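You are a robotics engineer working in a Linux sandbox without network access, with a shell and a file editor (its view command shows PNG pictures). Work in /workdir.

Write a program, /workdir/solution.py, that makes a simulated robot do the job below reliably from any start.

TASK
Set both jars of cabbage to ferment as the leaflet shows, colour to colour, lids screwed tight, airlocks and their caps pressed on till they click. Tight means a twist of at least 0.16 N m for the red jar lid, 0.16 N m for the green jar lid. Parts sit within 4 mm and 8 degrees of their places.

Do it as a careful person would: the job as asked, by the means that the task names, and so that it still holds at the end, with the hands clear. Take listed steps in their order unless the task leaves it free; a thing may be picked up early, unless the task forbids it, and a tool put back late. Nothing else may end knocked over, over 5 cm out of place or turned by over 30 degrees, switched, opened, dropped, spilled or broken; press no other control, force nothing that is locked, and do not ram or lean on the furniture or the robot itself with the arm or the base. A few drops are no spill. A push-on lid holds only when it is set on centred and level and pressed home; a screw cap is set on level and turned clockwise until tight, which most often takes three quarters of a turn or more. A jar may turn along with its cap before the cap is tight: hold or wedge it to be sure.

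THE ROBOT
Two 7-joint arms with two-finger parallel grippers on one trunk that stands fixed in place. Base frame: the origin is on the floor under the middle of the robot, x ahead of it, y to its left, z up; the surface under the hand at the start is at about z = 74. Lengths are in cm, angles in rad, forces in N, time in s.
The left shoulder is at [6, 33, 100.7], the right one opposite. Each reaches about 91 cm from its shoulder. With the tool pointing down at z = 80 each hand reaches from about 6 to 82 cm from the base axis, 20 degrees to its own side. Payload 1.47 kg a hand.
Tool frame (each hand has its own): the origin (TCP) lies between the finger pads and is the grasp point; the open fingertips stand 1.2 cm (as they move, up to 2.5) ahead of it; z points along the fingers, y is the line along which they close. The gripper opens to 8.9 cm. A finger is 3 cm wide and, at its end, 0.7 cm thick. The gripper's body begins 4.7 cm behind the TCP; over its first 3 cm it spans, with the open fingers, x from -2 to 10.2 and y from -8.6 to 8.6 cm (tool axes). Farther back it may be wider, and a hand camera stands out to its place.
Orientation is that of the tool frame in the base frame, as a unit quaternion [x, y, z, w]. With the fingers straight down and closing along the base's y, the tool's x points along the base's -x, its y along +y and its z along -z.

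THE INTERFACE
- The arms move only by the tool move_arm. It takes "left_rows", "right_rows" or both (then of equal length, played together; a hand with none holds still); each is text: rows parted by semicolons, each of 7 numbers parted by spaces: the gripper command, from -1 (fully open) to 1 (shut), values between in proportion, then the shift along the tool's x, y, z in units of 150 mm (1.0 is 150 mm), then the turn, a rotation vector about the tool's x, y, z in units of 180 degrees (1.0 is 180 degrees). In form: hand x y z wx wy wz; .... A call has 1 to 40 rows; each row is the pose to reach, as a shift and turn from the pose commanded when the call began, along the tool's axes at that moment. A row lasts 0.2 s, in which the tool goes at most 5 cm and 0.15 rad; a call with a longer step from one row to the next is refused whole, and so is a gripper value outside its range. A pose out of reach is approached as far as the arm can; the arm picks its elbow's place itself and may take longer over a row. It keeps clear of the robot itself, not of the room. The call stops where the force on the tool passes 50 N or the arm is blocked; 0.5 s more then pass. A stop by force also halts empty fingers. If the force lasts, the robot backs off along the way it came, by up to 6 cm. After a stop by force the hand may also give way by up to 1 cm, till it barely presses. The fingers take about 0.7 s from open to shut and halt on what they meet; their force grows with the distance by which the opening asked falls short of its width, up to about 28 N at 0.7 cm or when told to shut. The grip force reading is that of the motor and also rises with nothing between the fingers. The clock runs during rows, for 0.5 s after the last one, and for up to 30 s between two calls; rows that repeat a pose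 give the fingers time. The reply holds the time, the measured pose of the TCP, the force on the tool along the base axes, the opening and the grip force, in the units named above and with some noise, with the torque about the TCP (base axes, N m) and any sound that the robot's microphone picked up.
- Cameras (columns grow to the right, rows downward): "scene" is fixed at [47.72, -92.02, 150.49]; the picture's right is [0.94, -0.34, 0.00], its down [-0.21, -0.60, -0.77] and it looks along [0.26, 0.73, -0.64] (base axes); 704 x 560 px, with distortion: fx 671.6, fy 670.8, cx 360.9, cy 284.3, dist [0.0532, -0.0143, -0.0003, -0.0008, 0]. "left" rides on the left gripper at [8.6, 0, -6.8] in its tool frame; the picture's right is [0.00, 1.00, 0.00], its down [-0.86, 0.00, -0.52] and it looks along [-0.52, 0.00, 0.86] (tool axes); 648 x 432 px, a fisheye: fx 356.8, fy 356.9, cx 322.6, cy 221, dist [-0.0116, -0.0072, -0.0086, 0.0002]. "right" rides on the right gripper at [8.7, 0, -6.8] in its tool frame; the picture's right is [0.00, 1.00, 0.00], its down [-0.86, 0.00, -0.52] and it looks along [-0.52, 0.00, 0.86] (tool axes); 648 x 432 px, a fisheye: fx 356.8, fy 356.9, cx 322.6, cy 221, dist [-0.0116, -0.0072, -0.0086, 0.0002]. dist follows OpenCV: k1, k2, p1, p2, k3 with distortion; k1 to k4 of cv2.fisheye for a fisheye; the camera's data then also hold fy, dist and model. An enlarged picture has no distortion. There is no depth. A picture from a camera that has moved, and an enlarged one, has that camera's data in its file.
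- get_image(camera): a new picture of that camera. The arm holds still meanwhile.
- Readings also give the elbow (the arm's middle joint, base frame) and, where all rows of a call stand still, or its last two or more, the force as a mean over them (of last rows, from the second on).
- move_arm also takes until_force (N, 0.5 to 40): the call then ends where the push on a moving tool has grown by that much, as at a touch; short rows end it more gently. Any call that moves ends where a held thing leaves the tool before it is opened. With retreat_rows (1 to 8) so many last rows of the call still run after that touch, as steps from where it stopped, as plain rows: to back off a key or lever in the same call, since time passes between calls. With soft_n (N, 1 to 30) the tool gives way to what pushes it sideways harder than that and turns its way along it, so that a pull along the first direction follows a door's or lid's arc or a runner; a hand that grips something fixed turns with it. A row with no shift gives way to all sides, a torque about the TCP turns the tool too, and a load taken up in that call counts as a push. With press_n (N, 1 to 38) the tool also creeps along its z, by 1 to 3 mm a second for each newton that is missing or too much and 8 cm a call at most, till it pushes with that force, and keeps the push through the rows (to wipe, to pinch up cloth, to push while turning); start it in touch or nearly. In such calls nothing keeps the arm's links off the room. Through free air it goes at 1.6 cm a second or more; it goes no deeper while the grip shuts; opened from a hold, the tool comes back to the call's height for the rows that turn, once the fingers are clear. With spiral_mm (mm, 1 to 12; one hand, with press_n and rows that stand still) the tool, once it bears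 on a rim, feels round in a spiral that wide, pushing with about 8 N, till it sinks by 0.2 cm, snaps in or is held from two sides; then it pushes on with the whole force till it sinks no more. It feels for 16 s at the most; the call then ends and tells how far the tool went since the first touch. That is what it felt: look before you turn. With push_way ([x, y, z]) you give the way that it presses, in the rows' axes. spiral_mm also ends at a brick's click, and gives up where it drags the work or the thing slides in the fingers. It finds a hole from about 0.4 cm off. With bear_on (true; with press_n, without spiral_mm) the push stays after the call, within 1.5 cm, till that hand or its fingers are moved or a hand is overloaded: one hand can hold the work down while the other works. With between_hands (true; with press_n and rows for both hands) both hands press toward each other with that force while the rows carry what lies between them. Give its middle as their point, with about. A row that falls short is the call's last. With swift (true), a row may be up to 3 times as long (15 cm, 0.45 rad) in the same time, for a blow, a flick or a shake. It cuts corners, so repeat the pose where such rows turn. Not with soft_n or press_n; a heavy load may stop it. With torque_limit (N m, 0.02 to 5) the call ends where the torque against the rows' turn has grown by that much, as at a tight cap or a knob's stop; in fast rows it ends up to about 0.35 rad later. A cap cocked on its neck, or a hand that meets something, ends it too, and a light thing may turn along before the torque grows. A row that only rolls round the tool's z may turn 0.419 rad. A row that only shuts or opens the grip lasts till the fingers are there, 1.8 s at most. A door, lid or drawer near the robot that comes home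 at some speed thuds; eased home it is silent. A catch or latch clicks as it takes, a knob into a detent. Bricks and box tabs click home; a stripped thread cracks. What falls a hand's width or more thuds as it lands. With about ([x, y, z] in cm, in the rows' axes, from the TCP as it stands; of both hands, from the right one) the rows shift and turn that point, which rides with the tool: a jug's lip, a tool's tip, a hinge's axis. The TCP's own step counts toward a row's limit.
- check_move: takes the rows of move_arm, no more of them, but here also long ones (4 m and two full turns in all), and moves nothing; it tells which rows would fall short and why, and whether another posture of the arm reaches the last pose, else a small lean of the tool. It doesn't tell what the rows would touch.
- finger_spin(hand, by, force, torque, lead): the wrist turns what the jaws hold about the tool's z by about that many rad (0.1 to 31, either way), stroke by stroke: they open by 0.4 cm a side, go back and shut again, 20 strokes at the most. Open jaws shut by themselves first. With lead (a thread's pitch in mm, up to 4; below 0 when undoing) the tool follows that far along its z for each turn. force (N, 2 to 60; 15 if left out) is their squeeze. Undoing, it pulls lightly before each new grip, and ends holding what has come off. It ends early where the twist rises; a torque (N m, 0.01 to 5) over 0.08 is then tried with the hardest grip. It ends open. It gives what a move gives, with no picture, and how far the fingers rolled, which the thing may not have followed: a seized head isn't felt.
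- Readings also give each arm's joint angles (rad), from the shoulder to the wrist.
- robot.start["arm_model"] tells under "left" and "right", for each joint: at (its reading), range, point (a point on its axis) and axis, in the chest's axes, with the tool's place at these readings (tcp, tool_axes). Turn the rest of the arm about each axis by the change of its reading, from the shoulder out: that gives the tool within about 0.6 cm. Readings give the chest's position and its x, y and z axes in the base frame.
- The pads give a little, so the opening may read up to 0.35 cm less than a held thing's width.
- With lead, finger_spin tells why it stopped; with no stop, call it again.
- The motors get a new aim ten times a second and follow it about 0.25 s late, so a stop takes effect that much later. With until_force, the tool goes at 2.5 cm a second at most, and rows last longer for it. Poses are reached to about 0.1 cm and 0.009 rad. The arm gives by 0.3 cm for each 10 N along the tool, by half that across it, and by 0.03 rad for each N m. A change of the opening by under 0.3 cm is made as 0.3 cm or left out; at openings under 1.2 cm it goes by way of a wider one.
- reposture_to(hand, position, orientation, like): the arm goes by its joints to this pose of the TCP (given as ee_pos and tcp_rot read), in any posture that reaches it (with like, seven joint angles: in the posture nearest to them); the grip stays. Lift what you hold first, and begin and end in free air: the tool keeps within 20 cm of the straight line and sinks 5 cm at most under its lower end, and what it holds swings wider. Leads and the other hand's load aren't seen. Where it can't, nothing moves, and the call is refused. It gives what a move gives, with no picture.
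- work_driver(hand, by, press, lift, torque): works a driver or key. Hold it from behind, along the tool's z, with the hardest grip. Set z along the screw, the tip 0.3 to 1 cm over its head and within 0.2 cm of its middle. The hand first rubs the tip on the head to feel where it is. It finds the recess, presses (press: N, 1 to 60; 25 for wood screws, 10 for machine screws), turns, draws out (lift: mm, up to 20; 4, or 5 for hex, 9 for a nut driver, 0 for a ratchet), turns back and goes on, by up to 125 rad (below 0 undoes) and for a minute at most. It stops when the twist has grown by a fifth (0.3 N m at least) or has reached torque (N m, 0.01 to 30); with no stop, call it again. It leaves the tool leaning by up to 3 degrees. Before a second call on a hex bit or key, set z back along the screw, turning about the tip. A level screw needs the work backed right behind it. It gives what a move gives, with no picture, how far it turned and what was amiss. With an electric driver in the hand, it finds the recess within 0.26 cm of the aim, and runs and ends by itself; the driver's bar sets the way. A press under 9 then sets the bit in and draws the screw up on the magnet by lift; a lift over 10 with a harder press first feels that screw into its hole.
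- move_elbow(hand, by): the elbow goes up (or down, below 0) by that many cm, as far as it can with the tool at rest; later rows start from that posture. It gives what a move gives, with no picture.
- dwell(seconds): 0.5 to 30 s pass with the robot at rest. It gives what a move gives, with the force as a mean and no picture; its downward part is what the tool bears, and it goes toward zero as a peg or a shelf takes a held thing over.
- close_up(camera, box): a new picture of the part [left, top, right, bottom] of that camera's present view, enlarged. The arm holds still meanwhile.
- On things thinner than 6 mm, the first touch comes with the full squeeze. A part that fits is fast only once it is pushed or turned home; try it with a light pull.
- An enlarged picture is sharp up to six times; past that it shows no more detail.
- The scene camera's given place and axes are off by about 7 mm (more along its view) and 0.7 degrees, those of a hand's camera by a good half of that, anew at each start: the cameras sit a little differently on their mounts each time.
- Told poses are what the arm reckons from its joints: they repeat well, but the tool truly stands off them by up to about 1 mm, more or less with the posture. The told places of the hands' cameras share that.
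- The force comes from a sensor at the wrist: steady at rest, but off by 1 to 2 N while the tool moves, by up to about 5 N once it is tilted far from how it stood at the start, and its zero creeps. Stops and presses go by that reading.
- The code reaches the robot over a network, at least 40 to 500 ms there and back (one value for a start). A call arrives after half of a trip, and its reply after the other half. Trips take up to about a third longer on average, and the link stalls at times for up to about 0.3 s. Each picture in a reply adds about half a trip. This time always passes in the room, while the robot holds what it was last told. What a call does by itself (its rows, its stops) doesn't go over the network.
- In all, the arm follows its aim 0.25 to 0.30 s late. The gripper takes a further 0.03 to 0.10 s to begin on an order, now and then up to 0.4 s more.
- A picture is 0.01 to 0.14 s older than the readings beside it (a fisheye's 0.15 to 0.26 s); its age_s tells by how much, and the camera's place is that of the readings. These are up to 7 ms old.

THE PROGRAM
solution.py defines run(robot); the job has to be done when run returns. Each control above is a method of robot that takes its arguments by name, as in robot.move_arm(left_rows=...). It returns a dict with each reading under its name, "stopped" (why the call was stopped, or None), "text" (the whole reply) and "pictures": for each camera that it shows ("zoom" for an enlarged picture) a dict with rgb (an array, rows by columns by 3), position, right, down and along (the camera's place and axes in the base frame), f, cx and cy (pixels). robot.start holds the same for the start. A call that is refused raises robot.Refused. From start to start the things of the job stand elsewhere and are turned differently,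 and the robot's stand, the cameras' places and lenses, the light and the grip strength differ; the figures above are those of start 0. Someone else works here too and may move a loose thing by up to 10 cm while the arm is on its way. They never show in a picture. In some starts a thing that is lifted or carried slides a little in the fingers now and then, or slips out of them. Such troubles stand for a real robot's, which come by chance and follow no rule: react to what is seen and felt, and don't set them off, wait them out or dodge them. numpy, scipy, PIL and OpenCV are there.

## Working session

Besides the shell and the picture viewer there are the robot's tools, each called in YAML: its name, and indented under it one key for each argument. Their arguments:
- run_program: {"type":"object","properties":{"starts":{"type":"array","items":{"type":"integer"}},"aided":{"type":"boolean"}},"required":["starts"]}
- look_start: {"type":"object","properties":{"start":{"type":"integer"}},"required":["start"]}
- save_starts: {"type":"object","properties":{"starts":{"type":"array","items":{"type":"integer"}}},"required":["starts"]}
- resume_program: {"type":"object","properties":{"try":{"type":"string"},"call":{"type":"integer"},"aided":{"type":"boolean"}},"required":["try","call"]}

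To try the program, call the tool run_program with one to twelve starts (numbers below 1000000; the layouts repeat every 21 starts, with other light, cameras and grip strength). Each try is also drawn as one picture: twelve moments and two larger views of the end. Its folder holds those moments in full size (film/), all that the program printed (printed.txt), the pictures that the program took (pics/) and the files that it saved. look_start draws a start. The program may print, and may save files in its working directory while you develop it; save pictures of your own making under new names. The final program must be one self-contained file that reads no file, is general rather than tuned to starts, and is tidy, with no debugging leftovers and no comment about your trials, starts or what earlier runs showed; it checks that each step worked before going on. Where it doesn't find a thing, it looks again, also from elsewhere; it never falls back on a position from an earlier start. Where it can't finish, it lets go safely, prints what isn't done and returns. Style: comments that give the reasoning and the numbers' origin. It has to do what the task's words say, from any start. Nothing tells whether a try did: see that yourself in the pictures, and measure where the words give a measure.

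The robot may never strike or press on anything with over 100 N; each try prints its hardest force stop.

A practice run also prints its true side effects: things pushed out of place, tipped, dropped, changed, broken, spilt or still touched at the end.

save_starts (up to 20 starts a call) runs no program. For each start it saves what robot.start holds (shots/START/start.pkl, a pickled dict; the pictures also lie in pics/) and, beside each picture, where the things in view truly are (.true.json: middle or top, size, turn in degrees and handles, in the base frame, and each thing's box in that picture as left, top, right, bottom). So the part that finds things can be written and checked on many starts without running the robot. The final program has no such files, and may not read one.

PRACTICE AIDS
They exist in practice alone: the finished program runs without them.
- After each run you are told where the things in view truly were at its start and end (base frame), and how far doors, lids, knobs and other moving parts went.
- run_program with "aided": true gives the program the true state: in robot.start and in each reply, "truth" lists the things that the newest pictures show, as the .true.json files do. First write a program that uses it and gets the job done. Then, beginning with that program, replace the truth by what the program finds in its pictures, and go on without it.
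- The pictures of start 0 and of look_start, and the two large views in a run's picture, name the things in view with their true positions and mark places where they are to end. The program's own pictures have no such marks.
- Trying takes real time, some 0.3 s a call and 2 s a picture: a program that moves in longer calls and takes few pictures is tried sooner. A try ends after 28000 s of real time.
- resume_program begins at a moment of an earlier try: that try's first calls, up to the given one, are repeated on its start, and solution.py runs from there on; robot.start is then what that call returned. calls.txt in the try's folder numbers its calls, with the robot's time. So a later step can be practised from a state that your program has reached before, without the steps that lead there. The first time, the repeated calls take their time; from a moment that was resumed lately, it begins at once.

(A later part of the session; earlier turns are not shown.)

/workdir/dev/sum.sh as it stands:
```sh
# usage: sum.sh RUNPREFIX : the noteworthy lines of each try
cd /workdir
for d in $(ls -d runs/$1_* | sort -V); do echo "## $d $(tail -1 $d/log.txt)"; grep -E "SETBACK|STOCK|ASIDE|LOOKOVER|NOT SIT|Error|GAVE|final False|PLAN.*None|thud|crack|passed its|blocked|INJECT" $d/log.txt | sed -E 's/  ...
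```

run_program:
  starts: [108,109,110,111,112,113,114,115,116,117,118,119]
  aided: true

```text
start 108: the program ran to its end; ended at 925 s after 488 calls; force stops 0; side effects: none; picture: runs/033_start108/film.png
truly, at the start (base frame, cm): jar stand middle [68.5, 1.0, 75.6], turned -90.0 degrees; red cabbage jar middle [94.3, 33.2, 77.0], turned -80.0 degrees; glass weight middle [74.8, 22.4, 77.1], turned -56.0 degrees; airlock float middle [69.5, 30.5, 77.5], turned -90.0 degrees; white cabbage jar middle [79.9, 6.8, 80.8], turned 103.0 degrees; glass weight middle [57.3, -6.0, 75.5], turned 108.0 degrees; airlock float middle [67.4, -29.7, 77.5], turned -99.0 degrees; red jar lid middle [64.9, -17.5, 76.9], turned 71.0 degrees; red airlock middle [53.2, 7.9, 75.6], turned 149.0 degrees; red airlock cap middle [49.7, -32.6, 75.7], turned 69.0 degrees; green jar lid middle [70.2, 39.7, 76.9], turned 85.0 degrees; green airlock middle [80.3, -3.4, 75.6], turned -105.0 degrees; green airlock cap middle [55.0, 34.3, 76.3], turned 29.0 degrees; fermenting set left board middle [68.5, 30.5, 74.8], turned -90.0 degrees; fermenting set right board middle [66.5, -29.5, 74.8], turned -99.0 degrees
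truly, at the end (base frame, cm): jar stand middle [68.3, 1.0, 75.6], turned -94.0 degrees; red cabbage jar middle [68.7, 7.2, 82.0], turned -94.0 degrees; glass weight middle [68.8, 7.3, 87.0], turned -64.0 degrees; white cabbage jar middle [67.9, -5.2, 82.0], turned 85.0 degrees; glass weight middle [67.9, -5.1, 87.0], turned 70.0 degrees; red jar lid middle [68.6, 7.2, 88.8], turned 110.0 degrees; red airlock middle [68.6, 7.2, 92.6], turned 80.0 degrees; red airlock cap middle [68.6, 7.2, 95.8], turned -133.0 degrees; green jar lid middle [67.9, -5.2, 88.8], turned 74.0 degrees; green airlock middle [67.9, -5.2, 92.6], turned -142.0 degrees; green airlock cap middle [67.9, -5.2, 95.8], turned -66.0 degrees
Both jars are set up.

start 109: the program ran to its end; ended at 811 s after 447 calls; force stops 0; side effects: none; picture: runs/033_start109/film.png
truly, at the start (base frame, cm): jar stand middle [64.9, -14.1, 75.6], turned -90.0 degrees; red cabbage jar middle [47.3, -0.8, 80.8], turned -81.0 degrees; glass weight middle [52.7, -12.6, 75.5], turned -21.0 degrees; airlock float middle [64.5, 15.5, 77.5], turned -90.0 degrees; white cabbage jar middle [88.4, -53.9, 77.0], turned -96.0 degrees; glass weight middle [59.8, -52.6, 77.1], turned -65.0 degrees; airlock float middle [64.1, -42.9, 77.5], turned -89.0 degrees; red jar lid middle [46.7, -33.0, 76.4], turned 54.0 degrees; red airlock middle [76.9, 38.3, 75.6], turned 144.0 degrees; red airlock cap middle [69.9, -53.3, 76.3], turned 84.0 degrees; green jar lid middle [57.4, 3.9, 76.9], turned 159.0 degrees; green airlock middle [80.4, -62.3, 75.6], turned -3.0 degrees; green airlock cap middle [70.4, 25.0, 76.3], turned 12.0 degrees; fermenting set left board middle [63.5, 15.5, 74.8],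 turned -90.0 degrees; folded green t-shirt middle [59.1, -81.9, 79.2], turned -90.0 degrees
truly, at the end (base frame, cm): jar stand middle [64.8, -14.1, 75.6], turned -92.0 degrees; red cabbage jar middle [65.0, -7.9, 82.0], turned -92.0 degrees; glass weight middle [65.1, -7.9, 87.0], turned -33.0 degrees; white cabbage jar middle [64.7, -20.3, 82.0], turned -94.0 degrees; glass weight middle [64.9, -20.3, 87.0], turned -5.0 degrees; red jar lid middle [65.0, -7.9, 88.8], turned -25.0 degrees; red airlock middle [65.0, -7.9, 92.6], turned 71.0 degrees; red airlock cap middle [65.0, -7.9, 95.8], turned 94.0 degrees; green jar lid middle [64.7, -20.3, 88.8], turned 130.0 degrees; green airlock middle [64.7, -20.3, 92.6], turned -73.0 degrees; green airlock cap middle [64.7, -20.3, 95.8], turned -66.0 degrees
Both jars are set up.

start 110: the program ran to its end; ended at 767 s after 390 calls; force stops 0; side effects: none; picture: runs/033_start110/film.png
truly, at the start (base frame, cm): jar stand middle [64.3, -12.9, 75.6], turned -98.0 degrees; red cabbage jar middle [58.0, 9.3, 82.4], turned -151.0 degrees; glass weight middle [49.7, 5.9, 76.3], turned 0.0 degrees; airlock float middle [63.9, 19.6, 77.5], turned -94.0 degrees; white cabbage jar middle [49.1, -48.3, 82.4], turned -136.0 degrees; glass weight middle [44.8, -23.9, 75.5], turned -76.0 degrees; airlock float middle [61.0, -40.9, 77.5], turned -90.0 degrees; red jar lid middle [61.0, -47.3, 76.9], turned -103.0 degrees; red airlock middle [85.4, 30.2, 75.6], turned 76.0 degrees; red airlock cap middle [74.9, -53.8, 75.6], turned 115.0 degrees; green jar lid middle [48.4, -3.5, 75.3], turned -179.0 degrees; green airlock middle [67.1, -57.7, 75.6], turned -161.0 degrees; green airlock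 cap middle [56.4, 26.9, 76.3], turned -147.0 degrees; fermenting set right board middle [60.0, -40.9, 74.8], turned -90.0 degrees; fermenting set left board middle [62.9, 19.7, 74.8], turned -94.0 degrees
truly, at the end (base frame, cm): jar stand middle [64.3, -12.9, 75.6], turned -99.0 degrees; red cabbage jar middle [65.3, -6.7, 82.0], turned -100.0 degrees; glass weight middle [65.3, -6.5, 87.0], turned 67.0 degrees; white cabbage jar middle [63.3, -19.0, 82.0], turned -100.0 degrees; glass weight middle [63.3, -19.1, 87.0], turned -129.0 degrees; red jar lid middle [65.3, -6.7, 88.8], turned -55.0 degrees; red airlock middle [65.3, -6.7, 92.6], turned -16.0 degrees; red airlock cap middle [65.3, -6.7, 95.8], turned 151.0 degrees; green jar lid middle [63.3, -19.0, 88.8], turned 164.0 degrees; green airlock middle [63.3, -19.0, 92.6], turned -87.0 degrees; green airlock cap middle [63.3, -19.0, 95.8], turned 135.0 degrees
Both jars are set up.

start 111: the program ran to its end; ended at 904 s after 424 calls; force stops 0; side effects: none; picture: runs/033_start111/film.png
truly, at the start (base frame, cm): jar stand middle [63.5, 1.0, 75.6], turned -90.0 degrees; red cabbage jar middle [51.4, 35.0, 82.4], turned -173.0 degrees; glass weight middle [53.2, -6.5, 75.5], turned 30.0 degrees; airlock float middle [63.2, 30.5, 77.5], turned -83.0 degrees; white cabbage jar middle [75.1, 2.4, 80.8], turned -121.0 degrees; glass weight middle [57.2, -39.2, 77.1], turned 6.0 degrees; airlock float middle [62.8, -27.8, 77.5], turned -90.0 degrees; red jar lid middle [50.1, -39.1, 76.9], turned 88.0 degrees; red airlock middle [79.6, 42.7, 75.6], turned 74.0 degrees; red airlock cap middle [49.5, -26.6, 76.3], turned 61.0 degrees; green jar lid middle [51.2,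 4.2, 75.3], turned -53.0 degrees; green airlock middle [76.9, -49.3, 75.6], turned -39.0 degrees; green airlock cap middle [61.5, 44.1, 75.7], turned -161.0 degrees; fermenting set left board middle [62.2, 30.4, 74.8], turned -83.0 degrees; fermenting set right board middle [61.8, -27.8, 74.8], turned -90.0 degrees
truly, at the end (base frame, cm): jar stand middle [63.7, 1.0, 75.6], turned -92.0 degrees; red cabbage jar middle [63.8, 7.1, 82.0], turned 88.0 degrees; glass weight middle [63.9, 7.2, 87.0], turned 60.0 degrees; white cabbage jar middle [63.5, -5.3, 82.0], turned -93.0 degrees; glass weight middle [63.6, -5.3, 87.0], turned 26.0 degrees; red jar lid middle [63.8, 7.1, 88.8], turned 86.0 degrees; red airlock middle [63.8, 7.1, 92.6], turned 46.0 degrees; green jar lid middle [63.5, -5.3, 88.8], turned -81.0 degrees; green airlock middle [63.5, -5.3, 92.6], turned -68.0 degrees; green airlock cap middle [63.5, -5.3, 95.8], turned 103.0 degrees
Both jars are set up.

start 112: the program ran to its end; ended at 725 s after 368 calls; force stops 0; side effects: none; picture: runs/033_start112/film.png
truly, at the start (base frame, cm): jar stand middle [65.9, 6.1, 75.6], turned -86.0 degrees; red cabbage jar middle [82.1, 41.9, 80.8], turned 124.0 degrees; glass weight middle [71.4, 44.7, 77.1], turned 69.0 degrees; airlock float middle [64.5, 35.5, 77.5], turned -90.0 degrees; white cabbage jar middle [67.8, -16.0, 82.4], turned -45.0 degrees; glass weight middle [66.1, -33.1, 77.1], turned 137.0 degrees; airlock float middle [63.1, -27.3, 77.5], turned -88.0 degrees; red jar lid middle [48.1, -15.5, 76.4], turned 169.0 degrees; red airlock middle [43.3, 28.4, 75.6], turned 143.0 degrees; red airlock cap middle [68.8, -41.3, 75.6], turned -13.0 degrees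; green jar lid middle [49.6, 14.5, 75.3], turned 144.0 degrees; green airlock middle [83.7, -34.3, 75.6], turned -88.0 degrees; green airlock cap middle [64.9, 47.8, 76.3], turned 104.0 degrees; fermenting set right board middle [62.1, -27.4, 74.8], turned -88.0 degrees; fermenting set left board middle [63.5, 35.5, 74.8], turned -90.0 degrees
truly, at the end (base frame, cm): jar stand middle [65.9, 6.1, 75.6], turned -88.0 degrees; red cabbage jar middle [65.6, 12.3, 82.0], turned 93.0 degrees; glass weight middle [65.6, 12.4, 87.0], turned 15.0 degrees; white cabbage jar middle [66.3, -0.1, 82.0], turned -89.0 degrees; glass weight middle [66.2, -0.2, 87.0], turned 180.0 degrees; red jar lid middle [65.6, 12.3, 88.8], turned -166.0 degrees; red airlock middle [65.6, 12.3, 92.6], turned 150.0 degrees; red airlock cap middle [65.6, 12.3, 95.8], turned 98.0 degrees; green jar lid middle [66.3, -0.1, 88.8], turned 125.0 degrees; green airlock middle [66.3, -0.1, 92.6], turned 100.0 degrees; green airlock cap middle [66.3, -0.1, 95.8], turned 58.0 degrees
Both jars are set up.

start 113: the program ran to its end; ended at 807 s after 434 calls; force stops 0; side effects: none; picture: runs/033_start113/film.png
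truly, at the start (base frame, cm): jar stand middle [65.6, -2.1, 75.6], turned -95.0 degrees; red cabbage jar middle [68.4, 41.7, 82.4], turned 15.0 degrees; glass weight middle [48.5, 16.2, 76.5], turned -51.0 degrees; airlock float middle [64.1, 29.4, 77.5], turned -94.0 degrees; white cabbage jar middle [74.8, -25.3, 82.4], turned -171.0 degrees; glass weight middle [52.4, -16.9, 75.5], turned -98.0 degrees; airlock float middle [62.9, -36.2, 77.5], turned -92.0 degrees; red jar lid middle [48.3, -39.4, 76.9], turned -19.0 degrees; red airlock middle [46.2, 34.2, 75.6], turned -173.0 degrees; red airlock cap middle [45.0, -18.5, 74.7], turned 1.0 degrees; green jar lid middle [51.1, 3.4, 75.3], turned 102.0 degrees; green airlock middle [61.1, -55.3, 75.6], turned 175.0 degrees; green airlock cap middle [59.4, 37.9, 76.3], turned 70.0 degrees; fermenting set left board middle [63.1, 29.5, 74.8], turned -94.0 degrees; fermenting set right board middle [61.9, -36.2, 74.8], turned -92.0 degrees
truly, at the end (base frame, cm): jar stand middle [65.5, -2.1, 75.6], turned -98.0 degrees; red cabbage jar middle [66.4, 4.1, 82.0], turned -100.0 degrees; glass weight middle [66.4, 4.0, 87.0], turned -25.0 degrees; white cabbage jar middle [64.6, -8.2, 82.0], turned -99.0 degrees; glass weight middle [64.7, -8.3, 87.0], turned -141.0 degrees; red jar lid middle [66.4, 4.1, 88.8], turned 86.0 degrees; red airlock middle [66.4, 4.1, 92.6], turned 55.0 degrees; red airlock cap middle [66.4, 4.1, 95.8], turned 39.0 degrees; green jar lid middle [64.6, -8.2, 88.8], turned 72.0 degrees; green airlock middle [64.6, -8.2, 92.6], turned 67.0 degrees; green airlock cap middle [64.6, -8.2, 95.8], turned -17.0 degrees
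Both jars are set up.

start 114: the program ran to its end; ended at 860 s after 443 calls; force stops 0; side effects: none; picture: runs/033_start114/film.png
truly, at the start (base frame, cm): jar stand middle [64.2, -7.6, 75.6], turned -90.0 degrees; red cabbage jar middle [52.4, -1.2, 80.8], turned 116.0 degrees; glass weight middle [76.9, 34.7, 76.4], turned -171.0 degrees; airlock float middle [64.5, 20.5, 77.5], turned -90.0 degrees; white cabbage jar middle [76.1, 0.9, 80.8], turned -95.0 degrees; glass weight middle [76.1, -35.2, 76.4], turned -15.0 degrees; airlock float middle [60.5, -36.2, 77.5], turned -91.0 degrees; red jar lid middle [48.4, -33.7, 76.9], turned -70.0 degrees; red airlock middle [46.2, 28.1, 75.6], turned 83.0 degrees; red airlock cap middle [58.1, -28.8, 76.3], turned 132.0 degrees; green jar lid middle [53.6, -14.2, 75.3], turned 2.0 degrees; green airlock middle [60.6, -56.9, 75.6], turned -150.0 degrees; green airlock cap middle [60.3, 35.9, 74.7], turned -15.0 degrees; fermenting set left board middle [63.5, 20.5, 74.8], turned -90.0 degrees; fermenting set right board middle [59.5, -36.2, 74.8], turned -91.0 degrees
truly, at the end (base frame, cm): jar stand middle [64.1, -7.6, 75.6], turned -91.0 degrees; red cabbage jar middle [64.2, -1.4, 82.0], turned 89.0 degrees; glass weight middle [64.1, -13.7, 87.0], turned -168.0 degrees; white cabbage jar middle [64.0, -13.7, 82.0], turned -93.0 degrees; glass weight middle [64.3, -1.3, 87.0], turned -31.0 degrees; red jar lid middle [64.2, -1.4, 88.8], turned 27.0 degrees; red airlock middle [64.2, -1.4, 92.6], turned 88.0 degrees; red airlock cap middle [64.2, -1.4, 95.8], turned -104.0 degrees; green jar lid middle [64.0, -13.7, 88.8], turned -33.0 degrees; green airlock middle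 [64.0, -13.7, 92.6], turned -74.0 degrees; green airlock cap middle [64.0, -13.7, 95.8], turned -95.0 degrees
Both jars are set up.

start 115: the program ran to its end; ended at 834 s after 404 calls; force stops 0; side effects: none; picture: runs/033_start115/film.png
truly, at the start (base frame, cm): jar stand middle [63.7, 6.6, 75.6], turned -81.0 degrees; red cabbage jar middle [71.0, 59.1, 77.0], turned -176.0 degrees; glass weight middle [73.4, 31.6, 77.1], turned 125.0 degrees; airlock float middle [61.9, 35.9, 77.5], turned -88.0 degrees; white cabbage jar middle [70.0, -12.7, 82.4], turned -15.0 degrees; glass weight middle [45.6, 0.3, 75.5], turned -134.0 degrees; airlock float middle [64.5, -23.5, 77.5], turned -90.0 degrees; red jar lid middle [50.8, -14.0, 76.9], turned 61.0 degrees; red airlock middle [81.0, 39.2, 75.6], turned -108.0 degrees; red airlock cap middle [76.9, -39.5, 74.7], turned 47.0 degrees; green jar lid middle [46.8, 33.6, 76.9], turned 66.0 degrees; green airlock middle [45.9, -30.8, 75.8], turned -149.0 degrees; green airlock cap middle [44.9, 17.5, 74.7], turned -126.0 degrees; fermenting set right board middle [63.5, -23.5, 74.8], turned -90.0 degrees; fermenting set left board middle [60.9, 35.9, 74.8], turned -88.0 degrees
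truly, at the end (base frame, cm): jar stand middle [63.7, 6.7, 75.6], turned -83.0 degrees; red cabbage jar middle [62.9, 12.8, 82.0], turned 96.0 degrees; glass weight middle [64.6, 0.5, 87.0], turned 127.0 degrees; white cabbage jar middle [64.5, 0.6, 82.0], turned -84.0 degrees; glass weight middle [63.0, 12.8, 87.0], turned -144.0 degrees; red jar lid middle [62.9, 12.8, 88.8], turned 115.0 degrees; red airlock middle [62.9, 12.8, 92.6], turned -93.0 degrees; red airlock cap middle [62.9, 12.8, 95.8], turned 131.0 degrees; green jar lid middle [64.5, 0.6, 88.8], turned -18.0 degrees; green airlock middle [64.5, 0.6, 92.6], turned -68.0 degrees; green airlock cap middle [64.5, 0.6, 95.8], turned -134.0 degrees
Both jars are set up.

start 116: the program ran to its end; ended at 836 s after 448 calls; force stops 0; side effects: none; picture: runs/033_start116/film.png
truly, at the start (base frame, cm): jar stand middle [65.8, -10.3, 75.6], turned -94.0 degrees; red cabbage jar middle [58.2, 44.6, 77.5], turned 1.0 degrees; glass weight middle [57.2, 8.5, 77.1], turned 41.0 degrees; airlock float middle [62.1, 20.2, 77.5], turned -90.0 degrees; white cabbage jar middle [72.0, -63.3, 77.5], turned -6.0 degrees; glass weight middle [57.0, -52.3, 77.1], turned 37.0 degrees; airlock float middle [60.8, -40.3, 77.5], turned -87.0 degrees; red jar lid middle [69.0, -33.3, 76.9], turned -51.0 degrees; red airlock middle [82.7, 25.9, 75.6], turned -58.0 degrees; red airlock cap middle [47.6, -18.4, 74.7], turned 19.0 degrees; green jar lid middle [45.6, 9.6, 76.4], turned -148.0 degrees; green airlock middle [64.6, -60.5, 75.6], turned 93.0 degrees; green airlock cap middle [43.8, 24.3, 74.7], turned -79.0 degrees; fermenting set right board middle [59.8, -40.4, 74.8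], turned -87.0 degrees; fermenting set left board middle [61.1, 20.2, 74.8], turned -90.0 degrees
truly, at the end (base frame, cm): jar stand middle [65.9, -10.3, 75.6], turned -96.0 degrees; red cabbage jar middle [66.5, -4.2, 82.0], turned 84.0 degrees; glass weight middle [66.4, -4.2, 87.0], turned 23.0 degrees; white cabbage jar middle [65.2, -16.5, 82.0], turned 84.0 degrees; glass weight middle [65.2, -16.6, 87.0], turned 38.0 degrees; red jar lid middle [66.5, -4.2, 88.8], turned -29.0 degrees; red airlock middle [66.5, -4.2, 92.6], turned -138.0 degrees; red airlock cap middle [66.5, -4.2, 95.8], turned 32.0 degrees; green jar lid middle [65.2, -16.5, 88.8], turned -173.0 degrees; green airlock middle [65.2, -16.5, 92.6], turned 157.0 degrees; green airlock cap middle [65.2, -16.6, 95.8], turned -87.0 degrees
Setback: the red cap has moved.
Both jars are set up.

start 117: the program ran to its end; ended at 767 s after 400 calls; force stops 0; side effects: none; picture: runs/033_start117/film.png
truly, at the start (base frame, cm): jar stand middle [65.3, -4.9, 75.6], turned -86.0 degrees; red cabbage jar middle [69.3, 34.6, 82.4], turned -144.0 degrees; glass weight middle [48.1, 3.6, 75.5], turned 162.0 degrees; airlock float middle [61.2, 27.6, 77.5], turned -89.0 degrees; white cabbage jar middle [60.5, -41.1, 82.4], turned 157.0 degrees; glass weight middle [73.2, -48.9, 76.4], turned 161.0 degrees; airlock float middle [63.2, -34.1, 77.5], turned -93.0 degrees; red jar lid middle [43.9, -38.0, 75.3], turned 61.0 degrees; red airlock middle [54.4, 10.5, 75.6], turned -101.0 degrees; red airlock cap middle [76.0, -19.7, 74.7], turned -38.0 degrees; green jar lid middle [50.2, -7.9, 75.3], turned -115.0 degrees; green airlock middle [70.9, -41.4, 78.1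], turned -93.0 degrees; green airlock cap middle [57.0, 20.9, 76.3], turned 83.0 degrees; fermenting set left board middle [60.2, 27.6, 74.8], turned -89.0 degrees; fermenting set right board middle [62.2, -34.0, 74.8], turned -93.0 degrees
truly, at the end (base frame, cm): jar stand middle [65.2, -4.9, 75.6], turned -87.0 degrees; red cabbage jar middle [64.9, 1.3, 82.0], turned -88.0 degrees; glass weight middle [64.9, 1.3, 87.0], turned 153.0 degrees; white cabbage jar middle [65.6, -11.1, 82.0], turned -87.0 degrees; glass weight middle [65.6, -11.2, 87.0], turned -132.0 degrees; red jar lid middle [64.9, 1.3, 88.8], turned 94.0 degrees; red airlock middle [64.9, 1.3, 92.6], turned -40.0 degrees; red airlock cap middle [64.9, 1.3, 95.8], turned -33.0 degrees; green jar lid middle [65.6, -11.1, 88.8], turned -129.0 degrees; green airlock middle [65.6, -11.1, 92.6], turned -69.0 degrees; green airlock cap middle [65.6, -11.1, 95.8], turned 53.0 degrees
Both jars are set up.

start 118: the program ran to its end; ended at 744 s after 387 calls; force stops 0; side effects: none; picture: runs/033_start118/film.png
truly, at the start (base frame, cm): jar stand middle [67.5, -16.0, 75.6], turned -86.0 degrees; red cabbage jar middle [60.7, 38.0, 77.0], turned 101.0 degrees; glass weight middle [56.5, 16.6, 77.1], turned 87.0 degrees; airlock float middle [64.5, 15.5, 77.5], turned -90.0 degrees; white cabbage jar middle [60.0, -52.1, 82.4], turned -101.0 degrees; glass weight middle [51.6, -54.5, 77.1], turned 94.0 degrees; airlock float middle [64.5, -43.5, 77.5], turned -90.0 degrees; red jar lid middle [49.1, -35.0, 76.9], turned -7.0 degrees; red airlock middle [73.0, 35.5, 75.6], turned 101.0 degrees; red airlock cap middle [72.6, -54.0, 76.3], turned 29.0 degrees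; green jar lid middle [80.0, 19.4, 76.3], turned 144.0 degrees; green airlock middle [45.1, -44.8, 75.6], turned 126.0 degrees; green airlock cap middle [49.7, -10.4, 74.7], turned -169.0 degrees; fermenting set right board middle [63.5, -43.5, 74.8], turned -90.0 degrees; fermenting set left board middle [63.5, 15.5, 74.8], turned -90.0 degrees
truly, at the end (base frame, cm): jar stand middle [67.4, -16.1, 75.6], turned -88.0 degrees; red cabbage jar middle [67.1, -9.9, 82.0], turned -88.0 degrees; glass weight middle [67.0, -10.0, 87.0], turned 41.0 degrees; airlock float middle [67.2, -9.9, 93.1], turned -109.0 degrees; white cabbage jar middle [67.6, -22.2, 82.0], turned -88.0 degrees; glass weight middle [67.8, -22.2, 87.0], turned 167.0 degrees; red jar lid middle [67.1, -9.9, 88.8], turned -27.0 degrees; red airlock middle [67.1, -9.9, 92.6], turned 84.0 degrees; red airlock cap middle [67.1, -9.9, 95.8], turned 46.0 degrees; green jar lid middle [67.6, -22.2, 88.8], turned 130.0 degrees; green airlock middle [67.6, -22.2, 92.6], turned -65.0 degrees; green airlock cap middle [67.6, -22.2, 95.8], turned 101.0 degrees
Both jars are set up.

start 119: the program ran to its end; ended at 852 s after 446 calls; force stops 0; side effects: none; picture: runs/033_start119/film.png
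truly, at the start (base frame, cm): jar stand middle [64.6, 6.6, 75.6], turned -83.0 degrees; red cabbage jar middle [72.7, 28.6, 82.4], turned 7.0 degrees; glass weight middle [53.6, 9.2, 75.5], turned 95.0 degrees; airlock float middle [64.3, 39.3, 77.5], turned -91.0 degrees; white cabbage jar middle [86.2, -23.5, 77.0], turned 3.0 degrees; glass weight middle [59.5, -30.2, 77.1], turned -106.0 degrees; airlock float middle [62.3, -22.4, 77.5], turned -90.0 degrees; red jar lid middle [48.6, -17.7, 76.9], turned -167.0 degrees; red airlock middle [75.1, 19.7, 75.6], turned 88.0 degrees; red airlock cap middle [61.4, -37.2, 74.7], turned 27.0 degrees; green jar lid middle [64.7, 27.2, 76.9], turned -3.0 degrees; green airlock middle [77.3, -40.4, 75.6], turned 89.0 degrees; green airlock cap middle [49.0, 18.1, 74.7], turned 16.0 degrees; fermenting set left board middle [63.3, 39.3, 74.8], turned -91.0 degrees; fermenting set right board middle [61.3, -22.4, 74.8], turned -90.0 degrees
truly, at the end (base frame, cm): jar stand middle [64.5, 6.6, 75.6], turned -85.0 degrees; red cabbage jar middle [63.9, 12.7, 82.0], turned -85.0 degrees; glass weight middle [63.9, 12.7, 87.0], turned 126.0 degrees; white cabbage jar middle [65.2, 0.4, 82.0], turned 94.0 degrees; glass weight middle [65.3, 0.5, 87.0], turned -135.0 degrees; red jar lid middle [63.9, 12.7, 88.8], turned -123.0 degrees; red airlock middle [63.9, 12.7, 92.6], turned 74.0 degrees; red airlock cap middle [63.9, 12.7, 95.8], turned 150.0 degrees; green jar lid middle [65.2, 0.4, 88.8], turned -21.0 degrees; green airlock middle [65.2, 0.4, 92.6], turned -55.0 degrees; green airlock cap middle [65.2, 0.4, 95.8], turned 11.0 degrees
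Setback: the fingers did not get hold of the green jar.
Setback: the green airlock slipped out of the fingers.
Both jars are set up.
```

```bash
cd /workdir; bash dev/sum.sh 033 110 | grep -v "final False"
```

```text
## runs/033_start108 925 c488 END cpu 77
69 c31 ==== ASIDE green airlock
## runs/033_start109 811 c445 END cpu 74
## runs/033_start110 767 c389 END cpu 72
## runs/033_start111 904 c424 END cpu 72
## runs/033_start112 724 c367 END cpu 71
## runs/033_start113 807 c433 END cpu 71
## runs/033_start114 860 c443 END cpu 80
## runs/033_start115 834 c404 END cpu 74
## runs/033_start116 836 c446 END cpu 86
722 c368 SETBACK the red cap has moved
## runs/033_start117 767 c400 END cpu 64
69 c31 STOCK green airlock at 70.9 -41.5 77.5 t0 err 0.01 -0.11 -0.56 t0
## runs/033_start118 744 c384 END cpu 77
## runs/033_start119 852 c445 END cpu 78
167 c66 SETBACK the fingers did not get hold of the green jar
552 c260 SETBACK the green airlock slipped out of the fingers
554 c262 ==== LOOKOVER green
```

```bash
cd /workdir && ls && ls src dev && wc -l src/*.py && cat dev/build.sh && grep "sits red cap" runs/033_start111/log.txt
```

```text
backup
data
dev
pics
runs
shots
solution.py
src
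start0
dev:
air.py
air2.py
air3.py
all.sh
build.sh
collect.py
det.py
det2.py
det3.py
dims.py
ed.py
exp1.py
exp2.py
exp3.py
exp4.py
exp_base.py
kin0.py
lib.py
mh.py
mont.py
plan.py
plan2.py
probe.py
seg.sh
show.py
smoke.py
stats.py
sum.sh
wt.py

src:
a_geometry.py
b_calibrate.py
c_shapes.py
d_vision.py
e_search.py
f_world.py
g_plan.py
h_hand.py
i_eyes.py
j_job.py
  232 src/a_geometry.py
   55 src/b_calibrate.py
  116 src/c_shapes.py
  184 src/d_vision.py
  149 src/e_search.py
  107 src/f_world.py
  196 src/g_plan.py
  318 src/h_hand.py
  124 src/i_eyes.py
  401 src/j_job.py
 1882 total
# usage: build.sh [final] | build.sh 'STOP=("lid","red")' 'RESUME=("/workdir/runs/X/states.pkl",N)'
cd /workdir
if [ "$1" = final ]; then cat src/*.py > solution.py; else (cat src/*.py; echo; echo "STOP=RESUME=None;MAXSET=6"; for a in "$@"; do echo "$a"; done; cat dev/probe.py) > solution.py; fi
python3 -c "import ast;ast.parse(open('solution.py').read())"
831 c381 sits red cap 0.78 n35 d 0.01 0.01 0.12 r1.4 at 63.8 7.1 95.8 t0 err 0.01 -0.03 0.04 t0
```

```bash
cd /workdir && cat src/j_job.py
```

```text
# ----------------------------------------------------------------- the job

TIGHT = 0.25   # N m: the 0.16 asked for, and twice the noise of the wrist's sensor on top
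PITCH = 4   # mm that a lid sinks in a turn
IN_GRIP = {"airlock": 22, "cap": 14}   # N with which these can be pressed before the pads slide
BRIDGE = 2.4   # the opening at which both fingertips bear on an airlock's rim, 3.2 cm across
STEPS = list(product(ORDER, CABBAGE))
GOES = 9   # at each step: four for a part that has to be set down on the way, five for setbacks


class Job:
    """The leaflet's steps, and what is done about setbacks."""

    def __init__(self, robot):
        self.world = World()
        scene = Camera(robot, "scene")
        self.hands = [Hand(robot, name, self.world, scene) for name in SIDE]
        self.lookout = Lookout(self.world, self.hands, scene)
        self.stand = Thing("stand")
        self.world.things = [self.stand, Thing("board"), Thing("board"), Thing("leaflet")] + [
            Thing(kind, None if kind in ("weight", "float") else colour) for kind, colour in STEPS]
        self.fitted = {}   # for each step that is done, its part
        self.doubted = set()   # the colours of the jars that have to be looked over

    def loose(self):
        return [thing for thing in self.world.things
                if thing.kind in ORDER and thing not in self.fitted.values()]

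    def base(self, kind, colour):
        return self.stand if kind == "jar" else self.fitted.get((SEATS[kind].base, colour))

    def seat(self, kind, colour, height=None):
        """The pose of a part at a height over its base, by default where it ends up."""
        base, seat = self.base(kind, colour), SEATS[kind]
        side = {"red": -POCKET, "green": POCKET}[colour] if kind == "jar" else 0
        below = base.T if base else self.seat(seat.base, colour)
        return below @ pose(at=(side, 0, seat.home if height is None else height))

    # ---- taking and leaving

    def plan(self, thing, goals, base=None, without=()):
        """The next move for a part; the fingers come at it askew only if they must."""
        for skew in (0, 0.3, 0.6):
            move = Planner(self.world, self.hands, thing, skew, without).first_move(goals, base)
            if move:
                return move
        return None

    def put_down(self, hand, ends=np.zeros((0, 4, 4))):
        """Leaves the held part at one of these poses, failing that on a board or where it was."""
        planner = Planner(self.world, self.hands, hand.load)

        def best_end():
            as_held = list(np.array(headings(12, 2 * np.pi)) @ pose(hand.load.T[:3, :3]))
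            steady, *others = (planner.rests(hand.T[:3, 3], 4, ways)
                               for ways in (steady_ways(hand.load.kind), None, as_held))
            for poses in (ends, steady, (hand.move.grasp @ inverse(hand.move.hold))[None], *others):
                end = planner.end_of(hand, poses)
                if end is not None:
                    return end
            raise Setback(f"there is no place for the {hand.load}")

        for _ in range(2):
            end = best_end()
            hand.travel(shifted(end, UP * 3) @ inverse(hand.hold))
            if hand.measure_hold():
                break
        tool = end @ inverse(hand.hold)
        if not hand.glide(shifted(tool, UP * 0.6), until_force=4):
            hand.glide(shifted(tool, UP * -2.2), 0.6, until_force=3)
        hand.let_go()

    def set_aside(self, thing, away_from=()):
        """Moves a part to a free spot on a board, clear of the jars to come and of other things."""
        self.lookout.locate(thing)
        with self.world.imagining(self.finished_jars()):
            planner = Planner(self.world, self.hands, thing)
            spots = planner.rests(thing.centre, 3, steady_ways(thing.kind))
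        for other in (thing, *away_from):
            spots = spots[other.distance(spots[:, :3, 3]) > 5]
        move = self.plan(thing, spots) if len(spots) else None
        if not move:
            raise Setback(f"there is no way to move the {thing} aside")
        self.lookout.only(move.hand)
        move.hand.grasp(thing, move)
        move.hand.lift()
        self.put_down(move.hand, move.ends)

    def finished_jars(self):
        return [Thing(kind, colour, self.seat(kind, colour))
                for kind, colour in product(("jar", "lid", "airlock"), CABBAGE)]

    def hemmed_in(self, thing):
        """Whether the part will be much harder to take once the jars stand in their pockets."""
        planner = Planner(self.world, self.hands, thing)
        jars = self.finished_jars()
        for part in jars:   # 1 cm nearer, for what the survey may be off
            part.T = shifted(part.T, unit((thing.centre - part.centre) * (1 - UP)))
        with self.world.imagining(jars):
            later = planner.takes()[0].min()
        return later > planner.takes()[0].min() + REGRASP

    # ---- fitting

    def sight_base(self, hand, tool, base):
        """Measures the base with the tool turned as it will be for fitting.

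        The held part is then seen by the same camera in the same attitude, so that what is left
        of the camera's and the arm's errors drops out of the step from one to the other.
        """
        steps = np.arange(-12, 13, 2.0)
        shifts = np.array(list(product(steps, steps, (0, 2, 5, 9))))
        q, cost = hand.arm.solve(shifted(tool, shifts))
        shifts, q, cost = (a[np.isfinite(cost)] for a in (shifts, q, cost))
        top = max(piece.high for piece, _ in base.marks)
        points = np.vstack([piece.points for piece, _ in base.marks])
        points = apply(base.T, points[points[:, 2] > top - 1.5])
        view = hand.camera.preview()
        seen = apply(hand.T @ inverse(shifted(tool, shifts)), points[::3])
        cost = (0.3 * cost + 0.06 * np.linalg.norm(shifts, axis=1)
                - 3 * in_sight(view, view.project(seen)).mean(1)
                + 9 * np.maximum(1.2 - hand.room(q), 0))
        cost += np.random.uniform(0, 0.3, len(cost))   # so that a second go has other pictures
        ways = (tool @ hand.camera.mount)[:3, 3] + shifts - points.mean(0)
        views = []
        for _ in range(2):
            k = np.argmin(cost)
            hand.travel(q[k])
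            views.append(hand.camera.picture(None if base is self.stand else points))
            cost = cost + 4 * np.maximum(0.5 - angle_between(ways, ways[k]), 0)
            if base.kind == "jar":
                cover(views[-1], [apply(thing.T, thing.points)
                                  for thing in self.fitted.values() if thing.kind == "weight"])
        # The stand may have turned a little under the twist of a lid.
        T, agreed = max((fit(base, shifted(base.T, aside), views, (0.8, 0.5, 0.3, 0.2, 0.12),
                             (1, 1, 0.1, 1e-4, 1e-4, 0.2)) for aside in rosette(1.1, 6)),
                        key=lambda f: f[1].mean() - 0.03 * np.linalg.norm(f[0] - base.T))
        T[2, 3] = base.T[2, 3]   # the heights are known better than they are seen
        return T, agreed.mean()

    def line_up(self, hand, colour):
        """Brings the held part over its seat, and gives the pose in which it is to be set."""
        thing, seat, base = hand.load, SEATS[hand.load.kind], self.base(hand.load.kind, colour)
        over = UP * (seat.rim - seat.set + 0.8)
        for _ in range(2):   # a part that has slid may call for another attitude of the tool
            goals = self.goals(thing.kind, colour)
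            end = Planner(self.world, self.hands, thing).end_of(hand, goals, base)
            if end is None:
                break
            T, score = self.sight_base(hand, shifted(end, over) @ inverse(hand.hold), base)
            if score < 0.35 * SURE[base.kind]:
                raise Setback(f"the {base} is not where it was")
            if score > 0.7 * SURE[base.kind]:   # a poorer fit is no better than what is known
                end, base.T = T @ inverse(base.T) @ end, T
            unchanged = hand.measure_hold()
            tool = shifted(end, over) @ inverse(hand.hold)
            if unchanged and np.isfinite(hand.arm.solve(tool)[1]):
                hand.travel(tool)
                return end
        raise Setback(f"the {thing} has slid too far in the fingers")

    def lower(self, hand, end):
        """Lowers the held part from over the rim. Tells whether it went down to its seat."""
        thing, seat = hand.load, SEATS[hand.load.kind]
        depth = seat.rim - seat.set
        hand.aim(shifted(end, UP * (depth + 0.4)))
        # Aim well past the seat, since the joints give. Only the float is not taken to a touch:
        # the fingers do not fit in the airlock, so it slides down by itself from half way in.
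        deep = shifted(end, UP * (0 if thing.kind == "float" else -1.6)) @ inverse(hand.hold)
        touched = hand.glide(deep, 0.5, until_force=seat.touch)
        if thing.T[2, 3] > end[2, 3] + depth / 2:
            hand.stir()
            touched = hand.glide(deep, 0.5, until_force=seat.firm)
        if not touched and thing.kind != "float":
            raise Setback(f"the {thing} missed its seat")
        short = thing.T[2, 3] - end[2, 3]
        if short > depth / 2:
            hand.glide(shifted(hand.T, UP * (depth + 0.4 - short)), 4)
        return short <= depth / 2

    def insert(self, hand, colour):
        """Sets the held part on its seat; where it meets the rim, tries a little to each side."""
        thing = hand.load
        hand.clicked = False
        self.doubted.add(colour)   # till the part is on
        for reach, count in ((0, 0), (0.25, 5), (0.45, 7)):   # a try finds a seat from 0.2 cm off
            end = self.line_up(hand, colour)
            for aside in rosette(reach, count):
                if self.lower(hand, shifted(end, aside)):
                    self.doubted.discard(colour)
                    return
        if thing.fell and thing.kind in ("float", "cap"):   # these look much the same upside down
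            hand.hold = hand.first_hold = hand.hold @ thing.over
        raise Setback(f"the {thing} does not go onto its seat")

    def screw(self, hand, lid):
        """Grips the lid afresh on its axis and turns it till the twist is there."""
        hand.load = None
        hand.grip(hand.move.opening)
        on_axis = lid.T[:3, 3] + UP * (0.3 + tip_ahead(hand.move.width))
        hand.glide(frame(-UP, hand.T[:3, 0], on_axis), 3)
        for _ in range(2):   # the thread takes about a turn; the square pocket holds the jar
            hand.call("finger_spin", hand=hand.name, by=10, force=30, torque=TIGHT, lead=PITCH)
            if "torque" in hand.stopped:
                break
        tight, hand.asked = "torque" in hand.stopped, hand.width
        hand.let_go()
        if not tight:
            raise Setback(f"the {lid} does not get tight")

    def tips_over(self, thing, holder):
        """The hand and the tool pose, as upright as may be, for pressing on the part's top."""
        rolls, leans = np.array(list(product(np.arange(24) * np.pi / 12,
                                             np.arange(-6, 7) * 0.12))).T
        top = pose(at=thing.T[:3, 3] + UP * (thing.points[:, 2].max() + 0.7))
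        lowest = np.c_[-1.5 * np.sign(leans), 0 * leans, np.full_like(leans, tip_ahead(BRIDGE))]
        tools = top @ turn(2, rolls) @ OVER @ turn(1, leans) @ pose(at=-lowest)
        options = []
        for hand in self.hands:
            q, cost = hand.arm.solve(tools)
            room = self.world.gaps(hand.arm, q, hand_spheres(BRIDGE), [thing]).min(1)
            cost += 6 * np.abs(leans) + 20 * np.maximum(0.8 - room, 0) + 1.2 * (hand is not holder)
            cost += 0.3 * np.abs(q - hand.q).max(1)
            options.append((cost.min(), hand, tools[np.argmin(cost)]))
        return min(options, key=lambda option: option[0])[1:]

    def press(self, holder, thing):
        """Presses an airlock or a cap till it clicks: first in the grip, then with the fingertips.

        Gives the hand that ends up over the part.
        """
        holder.load = None
        if not holder.clicked:
            holder.push(IN_GRIP[thing.kind])
        holder.let_go()
        if holder.clicked:
            return holder
        hand, over = self.tips_over(thing, holder)
        self.lookout.only(hand)
        hand.clicked = False
        hand.travel(over)
        hand.grip(BRIDGE)
        hand.push(42)   # push fits take up to 35 N, and the arm stops at 50
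        if hand.glide(over, 4):   # it stops once when the part leaves the tips
            hand.glide(over, 4)
        hand.draw_back(OPEN / 2, 1.5)
        if not hand.clicked:
            raise Setback(f"the {thing} did not click")
        return hand

    def sits(self, thing, colour, hand=None):
        """Whether the part is seen on its seat: from where the hand is, or from other sides."""
        home = frame(UP, thing.T[:3, 0], self.seat(thing.kind, colour)[:3, 3])
        shown = Thing("dome" if thing.kind == "float" else thing.kind, thing.colour, home)
        # A jar is seen less well than the rest, but one that misses its pocket is 2 cm too high.
        leeway = np.array([0.7, 0.7, 0.35, 0.1]) * (2 if thing.kind == "jar" else 1)
        for look in range(hand is None, 3):
            views = (self.lookout.two_views(shown, thing) if look
                     else [hand.camera.picture(apply(home, shown.points))])
            T, agreed = fit(shown, home, views, (0.6, 0.4, 0.2, 0.12),
                            (0.3, 0.3, 0.3, 0.03, 0.03, 1))
            away = ((T - home) @ shown.pivot)[:3, 3]
            if (agreed.mean() > 0.7 * SURE[thing.kind]
                    and np.all(np.abs([*away, angle_between(T[:3, 2], UP)]) < leeway)):
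                thing.T = frame(UP, T[:3, 0], home[:3, 3] + np.clip(away, -0.25, 0.25) * (1 - UP))
                return True
        return False

    def goals(self, kind, colour):
        """The poses in which a part may be set; a weight's handle may point any way."""
        return self.seat(kind, colour, SEATS[kind].set) @ headings(12 if kind == "weight" else 1)

    def attempt(self, kind, colour):
        """One go at a step of the leaflet, from whatever state the last one has left."""
        if self.stand.T is None:
            self.lookout.locate(self.stand)
        base, goals = self.base(kind, colour), self.goals(kind, colour)

        def away(thing, point=goals[0, :3, 3]):
            return np.inf if thing.T is None else np.linalg.norm((thing.centre - point)[:2])

        suitable = [t for t in self.loose() if t.kind == kind and t.colour in (None, colour)]
        thing = min(suitable, key=away)
        on_seat = away(thing) < 3 and self.sits(thing, colour)
        if not on_seat:
            self.lookout.locate(thing)
            on_seat = away(thing) < 1 and self.sits(thing, colour)
        if not on_seat or kind in ("lid", *IN_GRIP):
            move = self.plan(thing, goals, base)
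            if not move:   # see whether one of the three nearest parts is what stands in the way
                for other in sorted(self.loose(), key=lambda t: away(t, thing.centre))[1:4]:
                    if away(other, thing.centre) < 16 and self.plan(thing, goals, base, [other]):
                        return self.set_aside(other, [thing])
                raise Setback(f"there is no way to take the {thing}")
            hand = move.hand
            self.lookout.only(hand)
            hand.grasp(thing, move)
            # On a jar, a pull of less than the jar's 5 N tells whether the part has taken hold.
            fast = (kind in ("lid", *IN_GRIP) and away(thing) < 1.5
                    and hand.glide(shifted(hand.T, UP * 0.8), 0.3, until_force=3))
            if not fast:
                hand.lift()
                if not move.final:
                    return self.put_down(hand, move.ends)
                self.insert(hand, colour)
            if kind == "lid":
                self.screw(hand, thing)
            elif kind in IN_GRIP and not fast:
                hand = self.press(hand, thing)
            else:
                hand.let_go()
            if not self.sits(thing, colour, hand):
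                self.doubted.add(colour)
                raise Setback(f"the {thing} does not sit right")
        self.fitted[kind, colour] = thing

    # ---- setbacks

    def look_over(self, colour):
        """Makes sure that a jar is still in its pocket, and reopens its steps if it is not.

        Any one of its parts will do as a sign, since all are fast to the jar or inside it.
        """
        self.doubted.discard(colour)
        signs = [self.fitted[step] for step in product(("lid", "airlock", "jar"), [colour])
                 if step in self.fitted]
        if any(self.sits(thing, colour) for thing in signs):
            return
        before = self.stand.T
        try:
            self.lookout.locate(self.stand)
        except Setback:
            self.stand.T = before   # its dots may just be hidden; the parts on it will tell
        for thing in self.fitted.values():
            thing.T = self.stand.T @ inverse(before) @ thing.T
        if not any(self.sits(thing, colour) for thing in signs):
            self.fitted = {step: thing for step, thing in self.fitted.items() if step[1] != colour}

    def free_hand(self, hand):
        """Puts down what is carried, and opens fingers that are shut on anything else."""
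        for _ in range(3):
            if hand.load:
                with reporting():
                    hand.glide(shifted(hand.T, UP * 4), until_force=8)
                    self.put_down(hand)
        with reporting():
            if hand.load:   # as a last resort it goes on whatever is below
                thing, hand.load = hand.load, None
                hand.glide(shifted(hand.T, UP * (TABLE - hand.T[2, 3])), until_force=4)
                thing.T = hand.T @ hand.hold
            if hand.asked == 0:
                hand.let_go()

    def carefully(self, action, *arguments):
        """Does something, and leaves both hands free however it goes."""
        with reporting():
            action(*arguments)
        for hand in self.hands:
            self.free_hand(hand)

    def prepare(self):
        """Finds everything, and fetches out parts that the jars would later shut in."""
        self.lookout.take_stock()
        for thing in self.world.known() if self.stand.T is not None else ():
            if thing.kind in ORDER[1:] and self.hemmed_in(thing):
                self.carefully(self.set_aside, thing)

    def run(self):
        self.carefully(self.prepare)
        goes = Counter()
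        while True:
            for colour in sorted(self.doubted):
                self.carefully(self.look_over, colour)
            # Each jar keeps to the leaflet's order; one that is stuck does not hold up the other.
            to_do = [step for step in STEPS if step not in self.fitted]
            due = [step for k, step in enumerate(to_do)
                   if goes[step] < GOES and all(colour != step[1] for _, colour in to_do[:k])]
            if not due:
                break
            goes[due[0]] += 1
            self.carefully(self.attempt, *due[0])
        self.carefully(self.lookout.only, None)
        if to_do:
            print("Not done:", ", ".join(f"the {colour} set's {kind}" for kind, colour in to_do))
        else:
            print("Both jars are set up.")


@contextmanager
def reporting():
    """Prints a setback and goes on. Any fault counts as one, so that nothing stays in a hand."""
    try:
        yield
    except Exception as setback:
        print(f"Setback: {setback}.")


def run(robot):
    Job(robot).run()
```

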